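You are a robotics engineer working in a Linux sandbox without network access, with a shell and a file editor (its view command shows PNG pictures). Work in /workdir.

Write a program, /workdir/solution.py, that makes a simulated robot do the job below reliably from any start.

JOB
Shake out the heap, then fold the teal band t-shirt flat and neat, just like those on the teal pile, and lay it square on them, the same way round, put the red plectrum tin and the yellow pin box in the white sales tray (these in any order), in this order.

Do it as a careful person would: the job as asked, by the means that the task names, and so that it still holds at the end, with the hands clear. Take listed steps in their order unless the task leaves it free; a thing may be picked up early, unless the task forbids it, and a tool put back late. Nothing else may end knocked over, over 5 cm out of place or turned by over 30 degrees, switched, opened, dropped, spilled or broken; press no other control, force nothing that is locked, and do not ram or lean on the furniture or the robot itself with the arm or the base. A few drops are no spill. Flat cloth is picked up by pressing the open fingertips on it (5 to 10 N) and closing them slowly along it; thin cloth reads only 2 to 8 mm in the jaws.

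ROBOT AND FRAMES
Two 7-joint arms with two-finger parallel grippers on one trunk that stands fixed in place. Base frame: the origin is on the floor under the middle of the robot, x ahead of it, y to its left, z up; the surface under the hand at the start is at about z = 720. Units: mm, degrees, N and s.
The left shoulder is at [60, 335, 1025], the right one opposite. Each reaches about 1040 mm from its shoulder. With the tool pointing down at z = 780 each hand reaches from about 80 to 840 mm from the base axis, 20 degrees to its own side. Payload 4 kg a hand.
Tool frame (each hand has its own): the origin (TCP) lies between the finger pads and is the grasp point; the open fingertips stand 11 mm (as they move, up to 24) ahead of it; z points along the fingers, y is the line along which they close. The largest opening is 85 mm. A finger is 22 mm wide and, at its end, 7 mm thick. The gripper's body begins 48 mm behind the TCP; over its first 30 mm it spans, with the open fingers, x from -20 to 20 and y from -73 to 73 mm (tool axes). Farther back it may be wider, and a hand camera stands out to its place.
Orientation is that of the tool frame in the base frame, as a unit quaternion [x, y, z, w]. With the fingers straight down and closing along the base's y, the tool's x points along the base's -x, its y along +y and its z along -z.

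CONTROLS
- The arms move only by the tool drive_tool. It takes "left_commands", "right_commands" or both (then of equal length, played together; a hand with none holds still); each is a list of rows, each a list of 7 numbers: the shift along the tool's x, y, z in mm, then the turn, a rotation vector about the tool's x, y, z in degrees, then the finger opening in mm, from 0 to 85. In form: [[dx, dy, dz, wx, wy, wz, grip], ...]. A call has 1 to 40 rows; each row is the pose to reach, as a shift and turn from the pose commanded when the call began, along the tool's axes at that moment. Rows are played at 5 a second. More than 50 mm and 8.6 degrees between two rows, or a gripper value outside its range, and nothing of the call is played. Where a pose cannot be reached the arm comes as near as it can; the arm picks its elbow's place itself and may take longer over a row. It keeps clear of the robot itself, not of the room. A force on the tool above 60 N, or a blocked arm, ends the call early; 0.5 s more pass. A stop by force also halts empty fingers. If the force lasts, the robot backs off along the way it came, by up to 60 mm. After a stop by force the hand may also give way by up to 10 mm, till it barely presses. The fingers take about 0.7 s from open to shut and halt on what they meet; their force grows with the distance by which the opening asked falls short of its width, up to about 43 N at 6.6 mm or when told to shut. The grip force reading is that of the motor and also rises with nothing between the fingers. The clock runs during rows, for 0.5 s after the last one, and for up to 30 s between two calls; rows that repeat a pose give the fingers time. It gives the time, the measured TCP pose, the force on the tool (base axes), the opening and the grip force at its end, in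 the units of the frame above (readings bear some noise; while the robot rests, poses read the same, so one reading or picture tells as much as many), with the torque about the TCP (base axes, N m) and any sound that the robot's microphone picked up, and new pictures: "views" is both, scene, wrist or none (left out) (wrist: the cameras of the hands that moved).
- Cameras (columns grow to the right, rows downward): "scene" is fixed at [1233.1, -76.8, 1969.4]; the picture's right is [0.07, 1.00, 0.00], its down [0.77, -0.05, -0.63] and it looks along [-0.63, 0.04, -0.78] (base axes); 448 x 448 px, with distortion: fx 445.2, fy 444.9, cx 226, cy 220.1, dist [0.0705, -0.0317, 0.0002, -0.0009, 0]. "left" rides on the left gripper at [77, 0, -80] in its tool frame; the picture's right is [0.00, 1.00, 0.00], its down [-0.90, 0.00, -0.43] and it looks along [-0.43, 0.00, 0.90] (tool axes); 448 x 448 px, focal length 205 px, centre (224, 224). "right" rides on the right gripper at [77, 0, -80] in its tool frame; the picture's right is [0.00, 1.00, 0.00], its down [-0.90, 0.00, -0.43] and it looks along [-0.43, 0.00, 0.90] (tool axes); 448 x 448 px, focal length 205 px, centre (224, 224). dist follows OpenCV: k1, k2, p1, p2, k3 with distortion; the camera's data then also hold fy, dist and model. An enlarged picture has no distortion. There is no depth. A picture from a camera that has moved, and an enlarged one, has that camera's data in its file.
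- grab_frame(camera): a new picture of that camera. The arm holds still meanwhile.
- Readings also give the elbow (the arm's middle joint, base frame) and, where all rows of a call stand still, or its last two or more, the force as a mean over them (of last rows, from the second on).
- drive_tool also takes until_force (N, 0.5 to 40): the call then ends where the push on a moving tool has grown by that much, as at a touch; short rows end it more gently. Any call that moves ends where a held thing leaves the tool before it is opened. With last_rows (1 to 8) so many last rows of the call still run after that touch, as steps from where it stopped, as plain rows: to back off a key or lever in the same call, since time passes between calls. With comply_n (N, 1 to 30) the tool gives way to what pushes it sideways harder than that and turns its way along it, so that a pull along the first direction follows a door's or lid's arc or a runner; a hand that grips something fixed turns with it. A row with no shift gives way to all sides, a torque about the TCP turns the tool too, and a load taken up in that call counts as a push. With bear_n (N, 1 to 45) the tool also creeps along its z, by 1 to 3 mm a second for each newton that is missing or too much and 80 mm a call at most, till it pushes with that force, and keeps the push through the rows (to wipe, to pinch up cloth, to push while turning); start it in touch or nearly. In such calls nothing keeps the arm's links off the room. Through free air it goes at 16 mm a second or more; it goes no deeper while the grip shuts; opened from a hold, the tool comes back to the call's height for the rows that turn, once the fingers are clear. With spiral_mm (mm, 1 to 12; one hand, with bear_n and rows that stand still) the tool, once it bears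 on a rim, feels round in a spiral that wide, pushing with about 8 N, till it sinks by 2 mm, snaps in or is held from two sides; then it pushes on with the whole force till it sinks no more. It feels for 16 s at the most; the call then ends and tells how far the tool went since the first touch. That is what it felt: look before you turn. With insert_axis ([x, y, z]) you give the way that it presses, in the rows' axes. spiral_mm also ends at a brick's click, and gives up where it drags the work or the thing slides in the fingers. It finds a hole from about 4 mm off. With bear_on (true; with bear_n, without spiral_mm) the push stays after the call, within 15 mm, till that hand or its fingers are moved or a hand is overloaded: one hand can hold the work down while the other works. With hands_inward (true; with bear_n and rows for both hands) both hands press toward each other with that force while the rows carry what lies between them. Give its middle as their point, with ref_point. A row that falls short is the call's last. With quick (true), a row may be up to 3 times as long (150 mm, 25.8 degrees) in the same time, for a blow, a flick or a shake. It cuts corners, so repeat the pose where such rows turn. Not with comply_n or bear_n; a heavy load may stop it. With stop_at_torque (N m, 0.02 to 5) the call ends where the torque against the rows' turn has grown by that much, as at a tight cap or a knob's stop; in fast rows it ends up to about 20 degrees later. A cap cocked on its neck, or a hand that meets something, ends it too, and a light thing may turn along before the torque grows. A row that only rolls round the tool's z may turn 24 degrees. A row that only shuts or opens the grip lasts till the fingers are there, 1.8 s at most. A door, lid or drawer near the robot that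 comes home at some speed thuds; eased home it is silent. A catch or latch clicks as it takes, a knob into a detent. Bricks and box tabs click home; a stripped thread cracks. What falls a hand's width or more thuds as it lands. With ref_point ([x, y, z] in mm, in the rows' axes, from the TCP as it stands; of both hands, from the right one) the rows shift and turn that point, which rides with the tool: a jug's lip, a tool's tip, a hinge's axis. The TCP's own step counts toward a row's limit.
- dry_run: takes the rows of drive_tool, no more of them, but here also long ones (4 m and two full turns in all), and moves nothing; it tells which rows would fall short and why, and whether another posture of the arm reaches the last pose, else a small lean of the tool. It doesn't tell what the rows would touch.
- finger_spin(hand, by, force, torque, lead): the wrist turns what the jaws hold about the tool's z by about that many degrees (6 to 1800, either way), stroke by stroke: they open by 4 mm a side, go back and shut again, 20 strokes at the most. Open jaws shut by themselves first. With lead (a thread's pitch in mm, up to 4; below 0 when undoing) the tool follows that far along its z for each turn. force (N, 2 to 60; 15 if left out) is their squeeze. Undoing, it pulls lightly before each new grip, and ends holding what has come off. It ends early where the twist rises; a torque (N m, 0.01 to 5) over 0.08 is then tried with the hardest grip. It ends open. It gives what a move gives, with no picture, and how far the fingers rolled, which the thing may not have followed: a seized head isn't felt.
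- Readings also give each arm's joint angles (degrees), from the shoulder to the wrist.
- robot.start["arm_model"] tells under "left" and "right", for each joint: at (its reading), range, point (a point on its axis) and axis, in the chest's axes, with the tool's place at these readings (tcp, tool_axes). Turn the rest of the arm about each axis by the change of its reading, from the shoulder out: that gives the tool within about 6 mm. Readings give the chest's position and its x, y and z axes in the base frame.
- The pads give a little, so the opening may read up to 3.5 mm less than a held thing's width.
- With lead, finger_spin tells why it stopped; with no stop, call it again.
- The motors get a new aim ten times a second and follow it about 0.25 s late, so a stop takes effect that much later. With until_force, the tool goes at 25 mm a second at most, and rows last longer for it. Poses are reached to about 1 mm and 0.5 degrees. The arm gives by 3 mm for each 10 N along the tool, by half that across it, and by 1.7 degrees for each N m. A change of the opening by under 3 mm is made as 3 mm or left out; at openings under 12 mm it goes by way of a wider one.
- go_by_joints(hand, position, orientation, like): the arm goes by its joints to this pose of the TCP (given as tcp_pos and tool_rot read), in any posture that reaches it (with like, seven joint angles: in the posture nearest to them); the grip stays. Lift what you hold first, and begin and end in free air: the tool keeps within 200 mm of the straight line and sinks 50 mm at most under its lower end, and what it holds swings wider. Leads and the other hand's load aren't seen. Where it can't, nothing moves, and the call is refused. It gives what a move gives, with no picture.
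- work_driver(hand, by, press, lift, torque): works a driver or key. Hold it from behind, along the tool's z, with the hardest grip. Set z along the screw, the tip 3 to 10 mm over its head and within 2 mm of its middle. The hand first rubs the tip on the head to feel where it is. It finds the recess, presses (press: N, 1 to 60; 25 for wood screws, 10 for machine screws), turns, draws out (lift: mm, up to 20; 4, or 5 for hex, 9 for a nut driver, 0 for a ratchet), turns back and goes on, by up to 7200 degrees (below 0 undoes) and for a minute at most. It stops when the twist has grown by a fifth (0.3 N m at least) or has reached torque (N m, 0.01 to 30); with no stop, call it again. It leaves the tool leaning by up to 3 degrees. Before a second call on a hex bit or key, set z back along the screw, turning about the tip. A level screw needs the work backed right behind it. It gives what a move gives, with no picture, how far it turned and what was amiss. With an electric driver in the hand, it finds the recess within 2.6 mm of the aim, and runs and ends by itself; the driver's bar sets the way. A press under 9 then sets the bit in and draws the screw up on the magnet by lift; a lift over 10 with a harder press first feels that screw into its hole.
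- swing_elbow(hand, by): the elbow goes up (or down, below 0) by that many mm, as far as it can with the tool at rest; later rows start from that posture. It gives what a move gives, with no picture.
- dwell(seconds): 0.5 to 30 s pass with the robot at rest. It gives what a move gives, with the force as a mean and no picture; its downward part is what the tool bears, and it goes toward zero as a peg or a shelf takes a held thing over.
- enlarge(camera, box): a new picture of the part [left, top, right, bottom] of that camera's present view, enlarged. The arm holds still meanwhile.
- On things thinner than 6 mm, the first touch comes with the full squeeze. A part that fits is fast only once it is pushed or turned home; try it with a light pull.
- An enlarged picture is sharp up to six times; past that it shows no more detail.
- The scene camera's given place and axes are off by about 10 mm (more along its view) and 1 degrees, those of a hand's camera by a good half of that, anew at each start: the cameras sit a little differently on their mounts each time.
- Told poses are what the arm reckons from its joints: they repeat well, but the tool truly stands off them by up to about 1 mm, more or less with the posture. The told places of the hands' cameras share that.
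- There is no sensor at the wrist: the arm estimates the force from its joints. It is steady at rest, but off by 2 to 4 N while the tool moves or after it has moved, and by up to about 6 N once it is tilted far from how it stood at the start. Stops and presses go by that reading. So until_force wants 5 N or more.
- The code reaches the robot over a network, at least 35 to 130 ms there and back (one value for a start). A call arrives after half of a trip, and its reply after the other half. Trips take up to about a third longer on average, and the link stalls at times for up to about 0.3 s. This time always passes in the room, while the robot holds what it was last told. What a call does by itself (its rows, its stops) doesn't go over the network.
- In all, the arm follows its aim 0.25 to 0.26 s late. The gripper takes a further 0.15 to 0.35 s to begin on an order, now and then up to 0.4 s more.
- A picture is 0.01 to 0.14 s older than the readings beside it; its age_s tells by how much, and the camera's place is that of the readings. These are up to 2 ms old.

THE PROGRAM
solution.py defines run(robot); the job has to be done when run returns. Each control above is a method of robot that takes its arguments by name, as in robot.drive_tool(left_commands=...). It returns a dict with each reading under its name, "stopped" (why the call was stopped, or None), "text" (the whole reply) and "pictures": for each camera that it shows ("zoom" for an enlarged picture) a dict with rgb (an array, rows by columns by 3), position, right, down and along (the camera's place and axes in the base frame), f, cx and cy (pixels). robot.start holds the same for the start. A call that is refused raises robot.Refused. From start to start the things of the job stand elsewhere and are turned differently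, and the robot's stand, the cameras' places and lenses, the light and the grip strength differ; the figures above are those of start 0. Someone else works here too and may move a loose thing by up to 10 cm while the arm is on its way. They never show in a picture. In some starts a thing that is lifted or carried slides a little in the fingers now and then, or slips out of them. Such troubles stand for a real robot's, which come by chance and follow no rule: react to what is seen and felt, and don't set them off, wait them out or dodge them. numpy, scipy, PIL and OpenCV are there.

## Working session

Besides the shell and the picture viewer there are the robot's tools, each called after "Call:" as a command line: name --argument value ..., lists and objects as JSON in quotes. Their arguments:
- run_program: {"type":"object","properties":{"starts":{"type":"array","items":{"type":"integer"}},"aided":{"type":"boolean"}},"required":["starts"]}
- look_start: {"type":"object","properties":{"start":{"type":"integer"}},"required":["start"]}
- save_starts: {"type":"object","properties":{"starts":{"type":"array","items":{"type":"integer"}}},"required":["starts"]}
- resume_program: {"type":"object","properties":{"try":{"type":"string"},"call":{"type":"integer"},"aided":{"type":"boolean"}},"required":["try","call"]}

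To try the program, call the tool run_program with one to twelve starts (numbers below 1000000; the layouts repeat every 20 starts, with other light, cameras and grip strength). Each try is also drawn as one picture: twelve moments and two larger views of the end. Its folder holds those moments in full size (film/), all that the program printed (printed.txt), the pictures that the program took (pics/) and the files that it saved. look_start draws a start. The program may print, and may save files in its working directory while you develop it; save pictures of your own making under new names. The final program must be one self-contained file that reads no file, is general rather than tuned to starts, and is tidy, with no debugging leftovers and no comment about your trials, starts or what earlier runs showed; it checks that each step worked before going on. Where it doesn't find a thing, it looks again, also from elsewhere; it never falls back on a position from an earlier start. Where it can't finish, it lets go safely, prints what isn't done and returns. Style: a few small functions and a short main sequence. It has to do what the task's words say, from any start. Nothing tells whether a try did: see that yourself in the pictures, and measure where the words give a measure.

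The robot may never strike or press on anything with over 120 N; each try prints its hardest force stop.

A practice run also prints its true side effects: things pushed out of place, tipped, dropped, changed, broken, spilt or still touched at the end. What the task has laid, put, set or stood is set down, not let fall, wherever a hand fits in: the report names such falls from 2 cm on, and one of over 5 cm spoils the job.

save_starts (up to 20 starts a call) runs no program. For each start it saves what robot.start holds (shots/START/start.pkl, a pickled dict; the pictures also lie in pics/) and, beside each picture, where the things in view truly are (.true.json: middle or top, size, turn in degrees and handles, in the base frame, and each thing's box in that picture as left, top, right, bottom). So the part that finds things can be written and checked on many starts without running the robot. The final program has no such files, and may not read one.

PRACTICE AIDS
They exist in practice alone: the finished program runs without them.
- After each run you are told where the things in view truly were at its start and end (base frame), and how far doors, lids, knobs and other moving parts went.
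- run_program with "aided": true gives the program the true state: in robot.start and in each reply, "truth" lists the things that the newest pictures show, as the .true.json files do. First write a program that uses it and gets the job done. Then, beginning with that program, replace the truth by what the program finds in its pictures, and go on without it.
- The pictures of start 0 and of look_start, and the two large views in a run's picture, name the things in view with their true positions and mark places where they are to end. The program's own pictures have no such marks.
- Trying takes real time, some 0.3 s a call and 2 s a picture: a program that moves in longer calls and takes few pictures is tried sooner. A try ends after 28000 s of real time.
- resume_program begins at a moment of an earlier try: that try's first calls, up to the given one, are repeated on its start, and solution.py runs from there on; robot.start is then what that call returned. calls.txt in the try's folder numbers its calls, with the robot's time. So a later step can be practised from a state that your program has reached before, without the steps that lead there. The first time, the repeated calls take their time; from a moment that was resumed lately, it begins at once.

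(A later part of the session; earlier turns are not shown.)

```bash
cd /workdir; ls dev runs; cat dev/build.sh; wc -l dev/*.py; cat dev/motion.py dev/dbg.py
```

```text
dev:
_state.py
build.sh
calib.py
cloth.py
dbg.py
dry.py
dry2.py
e1.py
e2.py
e3.py
e4.py
e5.py
e6.py
e7.py
fake.py
lg.py
lib0.py
mont.py
motion.py
off.py
ortho.py
pm.py
shape.py
state.py
survey1.py
survey2.py
survey3.py
t1.py
t2.py
t3.py
t4.py
t5.py
t6.py
t7.py
things.py
vis.py
vision.py

runs:
002_start0
003_start0
003_start10
003_start6
003_start8
004_start0
004_start10
004_start11
004_start12
004_start20
004_start26
004_start6
004_start8
005_start0
005_start10
005_start11
005_start12
005_start6
005_start8
006_start0
006_start1
006_start13
006_start15
006_start16
006_start18
006_start19
006_start2
006_start3
006_start5
006_start7
006_start9
007_start0
007_start18
007_start2
007_start5
007_start7
007_start9
008_start0
008_start18
008_start2
008_start5
008_start7
008_start9
009_start7
010_start7
011_start7
012_start7
013_start7
014_start7
015_start7
016_start7
cd /workdir/dev; cat motion.py dbg.py vision.py calib.py survey1.py survey2.py survey3.py shape.py cloth.py $* > ../solution.py
    1 dev/_state.py
   41 dev/calib.py
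  337 dev/cloth.py
   54 dev/dbg.py
   41 dev/dry.py
   17 dev/dry2.py
   13 dev/e1.py
   42 dev/e2.py
   44 dev/e3.py
   86 dev/e4.py
   27 dev/e5.py
   24 dev/e6.py
   13 dev/e7.py
   35 dev/fake.py
   10 dev/lg.py
   70 dev/lib0.py
   14 dev/mont.py
  167 dev/motion.py
   15 dev/off.py
   13 dev/ortho.py
    8 dev/pm.py
   92 dev/shape.py
    2 dev/state.py
   16 dev/survey1.py
   38 dev/survey2.py
   89 dev/survey3.py
   13 dev/t1.py
   10 dev/t2.py
   13 dev/t3.py
   27 dev/t4.py
    7 dev/t5.py
   19 dev/t6.py
   12 dev/t7.py
   45 dev/things.py
   22 dev/vis.py
  127 dev/vision.py
 1604 total
from itertools import combinations, product

import cv2
import numpy as np
from scipy import ndimage, optimize
from scipy.spatial.transform import Rotation

HANDS = ("left", "right")
SIDE = {"left": 1, "right": -1}
OTHER = {"left": "right", "right": "left"}
UPPER_ARM, FOREARM, HAND_LENGTH = 421.0, 314.0, 334.0
TIPS = np.array([0.0, 0.0, 24.0])
LONGEST_REACH = 712.0
TABLE_GUESS = 720.0


class Trouble(Exception):
    """A step did not work."""


def unit(v):
    v = np.asarray(v, float)
    return v / max(np.linalg.norm(v), 1e-9)


def heading(degrees):
    return np.array([np.cos(np.radians(degrees)), np.sin(np.radians(degrees))])


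def bearing(v):
    return float(np.degrees(np.arctan2(v[1], v[0])))


def wrap(degrees):
    return (degrees + 180.0) % 360.0 - 180.0


def leftward(v):
    return np.array([-v[1], v[0]])


def at(xy, z):
    return np.array([xy[0], xy[1], z], float)


def tool_rotation(yaw, lean):
    """Fingers down, turned by yaw, then leaning so that they point toward lean (degrees, as a level vector)."""
    return (Rotation.from_rotvec([lean[1], -lean[0], 0], degrees=True)
            * Rotation.from_euler("yz", [180, yaw], degrees=True))


def finger_axis(lean):
    angle = np.radians(np.hypot(*lean))
    return at(unit(lean) * np.sin(angle), -np.cos(angle))


class Pose:
    """The place of the shut fingertips, yaw, lean and opening. What is None is kept; the lean is then chosen by reach."""

    def __init__(self, place=None, yaw=None, lean=None, grip=None, step=110.0):
        self.place, self.yaw, self.lean, self.grip, self.step = place, yaw, lean, grip, step


class Arms:
    """Moves both hands through poses given in the base frame."""

    def __init__(self, robot):
        self.robot, self.reading = robot, dict(robot.start)
        model, pictures = START(robot)["arm_model"], START(robot)["pictures"]
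        self.lens = {h: dict(focal=pictures[h]["f"], middle=np.array([pictures[h]["cx"], pictures[h]["cy"]]),
                             size=len(pictures[h]["rgb"])) for h in HANDS}
        chest, axes = np.array(self.reading["chest position"]), np.array(self.reading["chest axes"])
        self.shoulder = {h: chest + np.array(model[h]["point"][1]) @ axes for h in HANDS}
        self.grip = {h: 85.0 if self.opening(h) > 15 else 0.0 for h in HANDS}

    def opening(self, hand):
        return self.reading[hand + "_opening"]

    def rotation(self, hand):
        return Rotation.from_quat(self.reading[hand + "_tool_rot"])

    def place(self, hand):
        return self.reading[hand + "_tcp_pos"] + self.rotation(hand).apply(TIPS)

    def outward(self, hand, place):
        return unit(np.asarray(place)[:2] - self.shoulder[hand][:2])

    def pose(self, hand):
        rotation = self.rotation(hand)
        z = rotation.apply([0, 0, 1])
        lean = unit(z[:2]) * np.degrees(np.arccos(np.clip(-z[2], -1, 1)))
        yaw = bearing((rotation.inv() * tool_rotation(0, lean)).apply([1, 0, 0]))
        middle = bearing(self.outward(hand, self.place(hand))) + SIDE[hand] * (180 - self.reading[hand + "_joint angles"][6])
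        return Pose(self.place(hand), middle + wrap(yaw - middle), lean, self.grip[hand])

    def easy_yaw(self, hand, place, closing=None):
        """The yaw that has the camera on the far side and, if given, the fingers closing along that level line."""
        middle = bearing(self.outward(hand, place)) + SIDE[hand] * 180
        return middle if closing is None else middle + (bearing(closing) - 90 - middle + 90) % 180 - 90

    def reaches(self, hand, place, lean):
        axis = finger_axis(lean)
        arm = place - HAND_LENGTH * axis - self.shoulder[hand]
        span = np.linalg.norm(arm)
        if not 280 < span < LONGEST_REACH:
            return False
        elbow_gain = np.arccos((span ** 2 + FOREARM ** 2 - UPPER_ARM ** 2) / (2 * span * FOREARM))
        return np.degrees(np.arccos(arm @ axis / span) - 0.5 * elbow_gain) < 106

    def least_lean(self, hand, place, way=None, lean=(0, 0), most=100):
        """The lean, with as little added along way as brings place into reach; None if none does."""
        way = self.outward(hand, place) if way is None else way
        for extra in sorted(range(-min(most, 30), most + 1), key=abs):
            if self.reaches(hand, place, lean + extra * way):
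                return lean + extra * way
        return None

    def complete(self, hand, goal, before):
        place = before.place if goal.place is None else np.asarray(goal.place, float)
        lean = goal.lean if goal.lean is not None else before.lean if goal.place is None else np.zeros(2)
        leans = (self.least_lean(hand, place, lean=share * np.asarray(lean, float), most=most) for share, most in ((1, 45), (0.5, 45), (0, 100)))
        lean = next((found for found in leans if found is not None), None)
        if lean is None:
            raise Trouble(f"the {hand} hand does not reach {place.round()}")
        return Pose(place, before.yaw if goal.yaw is None else goal.yaw, lean,
                    before.grip if goal.grip is None else goal.grip, goal.step)

    def between(self, hand, a, b, share):
        place, lean = a.place + share * (b.place - a.place), a.lean + share * (b.lean - a.lean)
        eased = self.least_lean(hand, place, lean=lean)
        return Pose(place, a.yaw + share * (b.yaw - a.yaw), lean if eased is None else eased, b.grip)

    def move(self, goals, turn=20.0, **options):
        """Takes each hand through its list of poses, both in step."""
        now = {h: self.pose(h) for h in goals}
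        paths = {h: [] for h in goals}
        for k in range(max(map(len, goals.values()))):
            aim = {h: self.complete(h, g[k] if k < len(g) else Pose(), now[h]) for h, g in goals.items()}
            count = int(np.ceil(max(max(np.linalg.norm(aim[h].place - now[h].place) / aim[h].step, 1,
                                        np.hypot(aim[h].yaw - now[h].yaw, np.linalg.norm(aim[h].lean - now[h].lean)) / turn)
                                    for h in goals)))
            for h in goals:
                paths[h] += [self.between(h, now[h], aim[h], (i + 1) / count) for i in range(count)]
            now = aim
        return self.play(paths, **options)

    def play(self, paths, **options):
        if not any(k in options for k in ("bear_n", "until_force")):
            options["quick"] = True
        for first in range(0, max(map(len, paths.values())), 40):
            rows = {}
            for hand, path in paths.items():
                back, origin = self.rotation(hand).inv(), self.reading[hand + "_tcp_pos"]
                part = path[first:first + 40]
                rows[hand + "_commands"] = [[*back.apply(p.place - TIPS[2] * finger_axis(p.lean) - origin).tolist(),
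                                             *(back * tool_rotation(p.yaw, p.lean)).as_rotvec(degrees=True).tolist(),
                                             float(p.grip)] for p in part]
                self.grip[hand] = part[-1].grip
            reply = self.robot.drive_tool(views="none", **rows, **options)
            self.reading.update(reply)
            if reply["stopped"] and "until_force" not in options:
                raise Trouble(reply["stopped"])
        if options.get("quick"):
            for hand, path in paths.items():
                if np.linalg.norm(self.place(hand) - path[-1].place) > 15:
                    raise Trouble(f"the {hand} hand fell short of {path[-1].place.round()}")
        return reply
# ---- development aids ----
import time as _time, pickle as _pickle
_T0 = _time.time(); _LOG = open("log.txt", "w")
def log(*a):
    print(*a, file=_LOG, flush=True)
def truth(r, name="teal band t-shirt"):
    for x in r.get("truth") or []:
        if x["name"] == name: return x
class Spy:
    def __init__(s, robot): s.r = robot; s.start = robot.start; s.Refused = robot.Refused; s.n = 0; s.last = dict(robot.start); s.seen = []
    def __getattr__(s, name):
        f = getattr(s.r, name)
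        def call(**kw):
            r = f(**kw); s.n += 1; s.last.update(r)
            t = truth(r); s.seen += r.get('truth') or []
            if name in ("grab_frame", "enlarge"):
                for c, p in r["pictures"].items():
                    p = dict(p, hand=kw["camera"], tool=s.last.get(kw["camera"] + "_tool_rot"), all=r.get("truth"))
                    _pickle.dump((p, t), open(f"pic{s.n:03d}.pkl", "wb"))
                log(f"#{s.n} {name} {kw.get('camera')}", *( [t["own_corners"], t["neck"], t["lies_open"], t["top_z"]] if t else []))
            elif name == "dry_run": log(f"#{s.n} dry {r['text'][:200]}")
            else:
                hs = [h for h in ("left", "right") if h + "_commands" in kw or kw.get("hand") == h] or ["left", "right"]
                extra = [l for l in r["text"].split("\n") if not l.startswith(("left_", "right_", "chest", "time_s", "left joints", "right joints", "stops so far"))]
                n = max([len(kw.get(h + "_commands", [])) for h in hs])
                log(f"#{s.n} t={r['time_s']} real={_time.time()-_T0:.0f} n={n}", *[f"{h[0]} {r[h+'_tcp_pos']} F{r[h+'_ft_force']} o={r[h+'_opening']} q={[round(q) for q in r[h+'_joint angles']]}" for h in hs], *extra)
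            return r
        return call
def START(robot):
    if "arm_model" in robot.start and all(h in robot.start.get("pictures", {}) for h in ("left", "right", "scene")): return robot.start
    p = dict(f=205.1, cx=224., cy=224., rgb=np.zeros((448, 448, 3)))
    return {"arm_model": {"left": {"point": [0, [60, 335, 0]]}, "right": {"point": [0, [60, -335, 0]]}}, "pictures": {"left": p, "right": p}}

SCENE = {}
def snap(job, target=None, radius=290):
    target = job.bench.above(job.work.spot(215, 0), 20) if target is None else target
    v = SCENE["view"]; c = v.pixels(target); r = int(radius * v.focal / np.linalg.norm(target - v.origin))
    x, y = np.clip(c - r, 0, 448 - 2 * r).astype(int).tolist()
    job.arms.robot.enlarge(camera="scene", box=[x, y, x + 2 * r, y + 2 * r])
def dump(job):
    _pickle.dump((job.bench.__dict__ | {"grid": None, "gaps": None}, job.heap, job.pile, job.eyes.mount, SCENE["view"].picture | {"rgb": None}), open("bench.pkl", "wb"))
def restore(arms, eyes, text):
    import zlib, base64
    d, heap, pile, eyes.mount, scene = _pickle.loads(zlib.decompress(base64.b64decode(text)))
    b = Bench.__new__(Bench); b.__dict__.update(d); b.grid = Grid(b.origin + 400 * b.ahead, 700, b.ahead, 4)
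    b.gaps = ndimage.distance_transform_edt(~(b.things | b.board)) * b.grid.cell
    SCENE["view"] = View(scene)
    return Job(arms, eyes, b, heap, pile)
def watch(job, target, radius=170):
    arms = job.arms; spot = target + [120, 420, 60]
    try:
        arms.move({"left": [job.eyes.aim("left", target, [120, 420, 90], 90)]})
    except Trouble as t: log("watch", t)
    job.eyes.close_up("left", target, radius); snap(job, target, radius + 20)
```

```bash
cd /workdir; cat dev/vision.py dev/calib.py dev/survey1.py dev/survey2.py dev/survey3.py dev/shape.py
```

```text
# ---------------------------------------------------------------- pictures

CAMERA_IN_TOOL = np.array([77.0, 0.0, -80.0]) - TIPS
CAMERA_AXES_IN_TOOL = np.array([[0, 1, 0], [-0.9026, 0, -0.4305], [-0.4305, 0, 0.9026]])
CELL = 2.0


class View:
    """A picture with its camera. The mount's error (shift in mm, turn in degrees, tool axes) is taken out."""

    def __init__(self, picture, hand=None, tool=None, mount=np.zeros(6)):
        self.picture, self.rgb, self.hand, self.tool = picture, picture["rgb"], hand, tool
        self.focal, self.middle = picture["f"], np.array([picture["cx"], picture["cy"]]) - 0.5
        self.correct(mount)

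    def correct(self, mount):
        self.origin = np.array(self.picture["position"], float)
        self.axes = np.array([self.picture[k] for k in ("right", "down", "along")], float)
        if self.tool is not None:
            self.origin = self.origin + self.tool.apply(mount[:3])
            self.axes = Rotation.from_rotvec(self.tool.apply(mount[3:]), degrees=True).apply(self.axes)

    def pixels(self, points):
        seen = (points - self.origin) @ self.axes.T
        return self.middle + self.focal * seen[..., :2] / np.maximum(seen[..., 2:], 1e-3)

    def rays(self, pixels):
        flat = (np.asarray(pixels, float) - self.middle) / self.focal
        return np.concatenate([flat, np.ones_like(flat[..., :1])], axis=-1) @ self.axes

    def on_level(self, pixels, z):
        rays = self.rays(pixels)
        return self.origin[:2] + rays[..., :2] * (z - self.origin[2]) / rays[..., 2:]

    def from_above(self, grid, z):
        """The picture laid on the grid at height z, and where it is neither cut off nor hidden by the fingers."""
        points = np.dstack([grid.points, np.full(grid.points.shape[:2], z)]).astype(np.float32)
        pixels = self.pixels(points).astype(np.float32)
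        shown = ((pixels > 0) & (pixels < np.array(self.rgb.shape[1::-1]) - 1)).all(axis=-1)
        if self.tool is not None:
            right, down, along = np.moveaxis((points - self.origin) @ self.tool.apply(CAMERA_AXES_IN_TOOL).T, -1, 0)
            shown &= (down < 0.1 * along) | ((np.abs(right) < 0.25 * along) & (down < 0.6 * along))
        return cv2.remap(self.rgb, pixels, None, cv2.INTER_LINEAR), shown


class Grid:
    """A square of level cells; rows run along ahead, columns to its left."""

    def __init__(self, middle, half, ahead=(1.0, 0.0), cell=CELL):
        self.cell, self.axes = cell, np.array([ahead, leftward(ahead)], float)
        self.corner = np.asarray(middle, float)[:2] - half * self.axes.sum(axis=0)
        self.points = self.place(np.moveaxis(np.indices((int(2 * half / cell),) * 2), 0, -1))

    def place(self, cells):
        return self.corner + np.asarray(cells) * self.cell @ self.axes

    def cells(self, places):
        return (np.asarray(places) - self.corner) @ self.axes.T / self.cell


def channels(rgb):
    return np.moveaxis(cv2.GaussianBlur(rgb, (3, 3), 0.7).astype(np.float32), -1, 0)


def is_teal(rgb):
    r, g, b = channels(rgb)
    return (g - r > 0.1 * (g + r) + 3) & (b < 1.3 * g) & (b > 0.6 * g)


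def is_wood(rgb):
    r, g, b = channels(rgb)
    return (r - b > 0.12 * (r + b)) & (r > 0.95 * g) & (g > 0.52 * r) & (b > 0.22 * r) & (r > 45)


def disc(radius):
    return cv2.getStructuringElement(cv2.MORPH_ELLIPSE, (2 * int(radius) + 1,) * 2)


def morph(mask, how, radius):
    return cv2.morphologyEx(mask.astype(np.uint8), how, disc(radius)) > 0


def blobs(mask, least):
    """The connected parts with at least so many cells, holes filled, the largest first."""
    count, labels, stats, _ = cv2.connectedComponentsWithStats(mask.astype(np.uint8))
    order = [i for i in np.argsort(-stats[:, cv2.CC_STAT_AREA]) if i and stats[i, cv2.CC_STAT_AREA] >= least]
    return [ndimage.binary_fill_holes(labels == i) for i in order]


class Eyes:
    """Aims the hand cameras and takes their pictures."""

    def __init__(self, arms):
        self.arms, self.mount = arms, {h: np.zeros(6) for h in HANDS}

    def view(self, hand, picture):
        return View(picture, hand, self.arms.rotation(hand), self.mount[hand])

    def whole(self, hand):
        return self.view(hand, self.arms.robot.grab_frame(camera=hand)["pictures"][hand])

    def close_up(self, hand, target, radius):
        tool = self.arms.rotation(hand)
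        rim = np.array([target + at(radius * heading(a), 0) for a in range(0, 360, 30)])
        seen = tool.inv().apply(rim - self.arms.place(hand)) - CAMERA_IN_TOOL
        seen = seen @ CAMERA_AXES_IN_TOOL.T
        lens = self.arms.lens[hand]
        pixels = lens["middle"] + lens["focal"] * seen[:, :2] / np.maximum(seen[:, 2:], 1)
        side = int(np.clip(np.ptp(pixels, axis=0).max(), lens["size"] / 6, lens["size"]))
        corner = np.clip((pixels.min(axis=0) + pixels.max(axis=0) - side) / 2, 0, lens["size"] - side).astype(int)
        reply = self.arms.robot.enlarge(camera=hand, box=[*corner.tolist(), *(corner + side).tolist()])
        return self.view(hand, reply["pictures"]["zoom"])

    def aim(self, hand, target, offset, yaw):
        """The pose with the camera at target + offset, or as near as the arm gets, looking at target."""
        camera = target + np.asarray(offset, float)
        inward = -at(self.arms.outward(hand, camera), 0)
        for back, up in sorted(product(range(-100, 500, 20), range(-100, 201, 20)), key=lambda s: np.hypot(*s)):
            spot = camera + back * inward + [0, 0, up]
            sight = unit(target - spot)
            lean = unit(sight[:2]) * np.degrees(np.arccos(-sight[2])) - 7 * heading(yaw)
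            place = spot - tool_rotation(yaw, lean).apply(CAMERA_IN_TOOL)
            if self.arms.reaches(hand, place, lean):
                return Pose(place, yaw, lean, 85)
        raise Trouble(f"the {hand} camera cannot be aimed at {target.round()}")


def shared_marks(first, second, grid, z):
    """Pixels of the same marks in two views, and for those on bare wood the direction across its grain (else zero)."""
    maps, usable, wood = [], True, True
    for view in (first, second):
        rgb, shown = view.from_above(grid, z)
        tone = np.log(channels(rgb).sum(axis=0) + 20)
        maps.append(np.clip(128 + 500 * (tone - cv2.GaussianBlur(tone, (0, 0), 8)), 0, 255).astype(np.uint8))
        usable, wood = usable & morph(shown, cv2.MORPH_ERODE, 10), wood & morph(is_wood(rgb), cv2.MORPH_ERODE, 10)
    marks = cv2.goodFeaturesToTrack(maps[0], 300, 0.001, 12, mask=usable.astype(np.uint8), blockSize=9)
    if marks is None:
        return np.zeros((3, 0, 2))
    there, found, _ = cv2.calcOpticalFlowPyrLK(*maps, marks, None, winSize=(21, 21))
    back = cv2.calcOpticalFlowPyrLK(*maps[::-1], there, None, winSize=(21, 21))[0]
    marks, there, back = (cells[:, 0, ::-1] for cells in (marks, there, back))
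    index = tuple(marks.astype(int).T)
    across = wood[index][:, None] * cv2.cornerEigenValsAndVecs(maps[0], 21, 5)[index][:, [3, 2]]
    good = (found[:, 0] > 0) & (np.linalg.norm(back - marks, axis=1) < 0.3)
    good &= np.abs(((there - marks) * across).sum(axis=1)) * grid.cell < 26
    places = [np.insert(grid.place(cells[good]), 2, z, axis=1) for cells in (marks, there)]
    return first.pixels(places[0]), second.pixels(places[1]), across[good] @ grid.axes


def mount_errors(pairs, table):
    """The errors of both camera mounts that make the rays to shared marks meet, those on wood at the table."""
    def misfit(errors, slack):
        mounts, gaps = dict(zip(HANDS, errors.reshape(2, 6))), [errors / likely]
        for first, second, here, there, across in pairs:
            for view in (first, second):
                view.correct(mounts[view.hand])
            apart = ((first.on_level(here, table) - second.on_level(there, table)) * across).sum(axis=1)
            normal = np.cross(first.rays(here), second.rays(there))
            skew = normal @ (second.origin - first.origin) / np.linalg.norm(normal, axis=1)
            gaps.append(np.arctan(np.where(across.any(axis=1), apart, skew) / slack))
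        return np.concatenate(gaps)

    errors, likely = np.zeros(12), np.tile([5, 5, 5, 0.5, 0.5, 0.5], 2)
    for slack in (10, 4, 2):
        errors = optimize.least_squares(misfit, errors, args=(slack,), max_nfev=12).x
    return dict(zip(HANDS, errors.reshape(2, 6)))


def teal_things(views, table):
    """Rough places of the heap (teal with bare table round it) and the pile (teal with a board round it)."""
    grid, found = Grid((300, 0), 1200, cell=6), []
    for view in views:
        rgb, shown = view.from_above(grid, table + 55)
        wood = is_wood(rgb)
        for blob in blobs(morph(is_teal(rgb) & shown, cv2.MORPH_CLOSE, 1), 9000 / 36):
            ring = morph(blob, cv2.MORPH_DILATE, 6) & ~morph(blob, cv2.MORPH_DILATE, 1) & shown
            around = morph(blob, cv2.MORPH_DILATE, 25) & ~blob & shown
            if wood[around].mean() > 0.3:
                found.append((wood[ring].mean(), grid.points[blob].mean(axis=0)))
    bare, heap = max(found, key=lambda f: f[0], default=(0, None))
    piles = [place for share, place in found if share < 0.6 and np.linalg.norm(place - heap) > 300]
    return (heap, np.median(piles, axis=0)) if bare > 0.6 and piles else None


def near_edge(views, heap, pile, table):
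    """The direction into the table and the point of its near edge before the gap between heap and pile."""
    middle = (heap + pile) / 2
    grid = Grid(middle, 360, leftward(unit(pile - heap)) * np.sign(leftward(pile - heap) @ middle), 3)
    step, count = 0, 0
    for view in views:
        rgb, shown = view.from_above(grid, table)
        r, g, b = np.log(channels(rgb) + 6)
        shown = morph(shown & ~is_teal(rgb), cv2.MORPH_ERODE, 3)
        step, count = step + shown * np.clip(np.gradient(2 * r - b, axis=0), -0.1, 0.1), count + shown
    offsets, lines = grid.points - middle, []
    for turn in np.arange(-25, 25, 0.5):
        ahead = heading(bearing(grid.axes[0]) + turn)
        gap = np.abs(offsets @ leftward(ahead)) < 250
        rows = np.clip(offsets[gap] @ ahead / -3, 0, 120).astype(int)
        rise = np.bincount(rows, step[gap], 121) / (np.bincount(rows, count[gap], 121) + 60)
        lines += [(rise[row], -3 * (row + 0.5), ahead) for row in range(1, 120)]
    strongest = max(line[0] for line in lines)
    first = max(depth for rise, depth, _ in lines if rise > 0.6 * strongest)
    _, depth, ahead = max((line for line in lines if line[1] > first - 20), key=lambda line: line[0])
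    return ahead, middle + depth * ahead


def things_on_table(views, grid, table, bare):
    """The cells that more of the views than not show in another colour than the bare place has."""
    votes = 0
    for view in views:
        rgb, shown = view.from_above(grid, table)
        r, g, b = np.log(channels(rgb) + 4)
        sample = shown & (np.linalg.norm(grid.points - bare, axis=-1) < 120)
        if sample.any():
            warm, green = r - b, g - 0.62 * r - 0.38 * b
            glare = (g > np.median(g[sample]) + 0.1) & (warm > 0.05)
            odd = (warm < 0.5 * np.median(warm[sample])) & ~glare | (np.abs(green - np.median(green[sample])) > 0.13)
            votes = votes + shown * np.where(odd, 1.01, -1)
    return votes > 0


class Bench:
    """The table top. Places on it are told by their depth from the near edge and their distance left of the origin."""

    def __init__(self, z, ahead, origin, views):
        self.z, self.ahead, self.left, self.origin = z, ahead, leftward(ahead), origin
        self.grid = Grid(origin + 400 * ahead, 700, ahead, 4)
        self.things = things_on_table(views, self.grid, z, origin + 150 * ahead) & (self.depth(self.grid.points) > 20)
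        self.things = morph(self.things, cv2.MORPH_OPEN, 1)
        self.board = self.things

    def sort_things(self, heap, pile):
        """Forgets the heap and notes which of the other things is the board."""
        count, labels = cv2.connectedComponents(self.things.astype(np.uint8))
        near = [np.isin(labels, labels[self.things & (np.linalg.norm(self.grid.points - p, axis=-1) < 60)]) for p in (heap, pile)]
        self.things, self.board = self.things & ~near[0], ndimage.binary_fill_holes(near[1])
        self.gaps = ndimage.distance_transform_edt(~(self.things | self.board)) * self.grid.cell

    def lookup(self, layer, places):
        return ndimage.map_coordinates(layer.astype(float), np.moveaxis(self.grid.cells(places), -1, 0), order=1, mode="nearest")

    def clearance(self, places):
        return self.lookup(self.gaps, np.reshape(places, (-1, 2))).min()

    def depth(self, places):
        return (np.asarray(places)[..., :2] - self.origin) @ self.ahead

    def spot(self, depth, side):
        return self.origin + depth * self.ahead + side * self.left

    def above(self, place, height):
        return at(place, self.z + height)


def feel_table(arms, hand, place, guess):
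    arms.move({hand: [Pose(at(place, guess + 100), grip=0), Pose(at(place, guess + 30))], OTHER[hand]: [rest_pose(arms, OTHER[hand], guess)]})
    start = arms.pose(hand)
    path = [Pose(start.place - [0, 0, 5 * k], start.yaw, start.lean, 0) for k in range(1, 17)]
    if not arms.play({hand: path}, until_force=7)["stopped"]:
        raise Trouble("the table was not felt")
    return arms.place(hand)[2] - tip_drop(start.lean)


def tip_drop(lean):
    """How far the edge of a leaning fingertip is below its middle."""
    return 11 * np.sin(np.radians(np.hypot(*lean)))


def rest_pose(arms, hand, table):
    place = at(arms.shoulder[hand][:2] + [380, SIDE[hand] * 120], table + 380)
    return Pose(place, arms.easy_yaw(hand, place), None, 85)


def look_down(eyes, target, left, radius, hands=HANDS):
    """Close-ups of target by the hands, from either side above it."""
    arms = eyes.arms
    offset = {h: at(SIDE[h] * 170 * left * (len(hands) - 1), 200 + 0.9 * radius) for h in hands}
    arms.move({h: [Pose(at(arms.place(h), max(arms.place(h)[2], target[2] + 110))),
                   eyes.aim(h, target, offset[h], arms.easy_yaw(h, target + offset[h], left))] for h in hands})
    return [eyes.close_up(h, target, radius) for h in hands]


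def survey(arms, eyes, start):
    """Finds heap and pile, takes the cameras' errors out and maps the table between the two."""
    pictures = start["pictures"]
    found = teal_things([eyes.view(h, pictures[h]) for h in HANDS] + [View(pictures["scene"])], TABLE_GUESS)
    if found is None:
        raise Trouble("the heap and the pile were not found")
    heap, pile = found
    middle, left = (heap + pile) / 2, unit(heap - pile) * np.sign(leftward(pile) @ heap)
    ahead = -leftward(left)
    targets = dict(zip(HANDS, sorted((heap, pile), key=lambda p: -p @ left)))
    near = {h: [] for h in HANDS}
    for turn, depth, inward in ((-90, -100, 0), (90, 50, 0), (0, 0, 110)):
        arms.move({h: [eyes.aim(h, at(p, TABLE_GUESS), at(depth * ahead - SIDE[h] * inward * left, 440),
                                arms.easy_yaw(h, p) + SIDE[h] * turn)] for h, p in targets.items()})
        for h, p in targets.items():
            near[h].append(eyes.close_up(h, at(p, TABLE_GUESS + 30), 240))
    wide = look_down(eyes, at(middle + 40 * ahead, TABLE_GUESS), left, 360) + [eyes.whole(h) for h in HANDS]
    hand = min(HANDS, key=lambda h: abs(np.linalg.norm(middle - arms.shoulder[h][:2]) - 500))
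    table = feel_table(arms, hand, middle, TABLE_GUESS)
    pairs = [(a, b, targets[h]) for h in HANDS for a, b in combinations(near[h], 2)] + [(*wide[:2], middle)]
    eyes.mount = mount_errors([(a, b, *shared_marks(a, b, Grid(p, 350), table)) for a, b, p in pairs], table)
    for view in wide:
        view.correct(eyes.mount[view.hand])
    bench = Bench(table, *near_edge(wide[2:], heap, pile, table), wide)
    bench.sort_things(heap, pile)
    return bench, heap, pile


# ---------------------------------------------------------------- the shirt's outline

HALF_SHIRT = np.array([(1, 0), (8, 30), (15, 44), (1, 60), (-31, 128), (-85, 250), (-171, 198), (-161, 157), (-420, 156), (-420, 0)], float)
SHIRT = np.vstack([HALF_SHIRT, HALF_SHIRT[-2:0:-1] * [1, -1]])
HEM, HALF_WIDTH = -420.0, 156.0


class Frame:
    """A level frame: places are told by their distance along its axis and to the left of that."""

    def __init__(self, origin, axis):
        self.origin, self.axis, self.left = np.asarray(origin, float), unit(axis), leftward(unit(axis))

    def spot(self, along, side):
        return self.origin + np.multiply.outer(along, self.axis) + np.multiply.outer(side, self.left)

    def local(self, places):
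        return (np.asarray(places)[..., :2] - self.origin) @ np.array([self.axis, self.left]).T


class Outline:
    """The shirt as seen from above."""

    def __init__(self, views, bench, middle, height=3):
        self.grid, self.views = Grid(middle, 480, bench.ahead), views
        allowed = (bench.depth(self.grid.points) > 0) & (bench.lookup(bench.board, self.grid.points) < 0.5)
        cloth, bare, printed = False, False, []
        for view in views:
            rgb, shown = view.from_above(self.grid, bench.z + height)
            teal = is_teal(rgb) & shown & allowed
            filled = ndimage.binary_fill_holes(morph(teal, cv2.MORPH_CLOSE, 2))
            cloth, bare = cloth | filled, bare | (shown & ~filled)
            printed.append(np.sum(filled & ~teal & (rgb[..., 0] > 0.9 * rgb[..., 1])) * CELL ** 2)
        parts = blobs(morph(cloth & ~bare, cv2.MORPH_OPEN, 1), 5000 / CELL ** 2)
        if not parts:
            raise Trouble("the shirt is not in sight")
        self.mask = min(parts, key=lambda part: np.linalg.norm(self.grid.points[part].mean(axis=0) - middle))
        self.points, self.print_shows = self.grid.points[self.mask], max(printed) > 1500
        self.inside = CELL * (ndimage.distance_transform_edt(self.mask) - ndimage.distance_transform_edt(~self.mask))

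    def depth_in(self, places):
        return ndimage.map_coordinates(self.inside, np.moveaxis(self.grid.cells(places), -1, 0), order=1, mode="nearest")

    def tip(self, score):
        """The point of the cloth that scores highest, and the direction from there into the cloth."""
        corner = self.points[np.argmax(score(self.points))]
        return corner, unit(self.points[np.linalg.norm(self.points - corner, axis=1) < 50].mean(axis=0) - corner)

    def hem(self, ahead):
        """The frame at the middle of the near end, its width, and how nearly that end has the shape of the shirt's hem."""
        fits = []
        for turn in range(-40, 41):
            frame = Frame(np.zeros(2), heading(bearing(ahead) + turn))
            along, side = frame.local(self.points[::3]).T
            end = np.percentile(along, 0.5)
            band = side[along < end + 140]
            low, high = np.percentile(band, [1, 99])
            filled = 3 * len(band) * CELL ** 2 / (140 * max(high - low + 6, 2 * HALF_WIDTH - 20))
            fits.append((filled * min(1, (2 * HALF_WIDTH + 20) / (high - low)), Frame(frame.spot(end, (low + high) / 2), frame.axis)))
        return max(fits, key=lambda fit: fit[0])

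    def shirt_frame(self, hem):
        """The frame at the neck in which the flat shirt fits this outline best."""
        rim = np.vstack([np.linspace(a, b, int(np.linalg.norm(b - a) / 8) + 1, endpoint=False)
                         for a, b in zip(SHIRT, np.roll(SHIRT, -1, axis=0))])
        rim = rim[(np.abs(rim[:, 1]) < 170) & (rim[:, 0] > HEM + 30)]

        def placed(p):
            return Frame(p[:2], heading(p[2]))

        fit = np.array([*hem.spot(-HEM - 10, 0), bearing(hem.axis)])
        for slack in (30, 10, 4):
            fit = optimize.least_squares(lambda p: np.arctan(self.depth_in(placed(p).spot(*rim.T)) / slack), fit,
                                         diff_step=None, x_scale=[1, 1, 0.3], max_nfev=25).x
        return placed(fit)

    def reach(self, frame, along, side):
        """How far the cloth extends to one side of the frame's axis, at that distance along it."""
        a, b = frame.local(self.points).T
        return (side * b[np.abs(a - along) < 6]).max(initial=0)


def box_round(points, axis, play=20):
    """The frame at the middle of the tightest box round the points that lies near axis, and its length and width."""
    boxes = []
    for turn in np.arange(-play, play + 0.1, 0.5):
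        frame = Frame(np.zeros(2), heading(bearing(axis) + turn))
        low, high = np.percentile(frame.local(points), [1, 99], axis=0)
        boxes.append((Frame(frame.spot(*(low + high) / 2), frame.axis), (high - low) / 0.98))
    return min(boxes, key=lambda box: box[1].prod())
```

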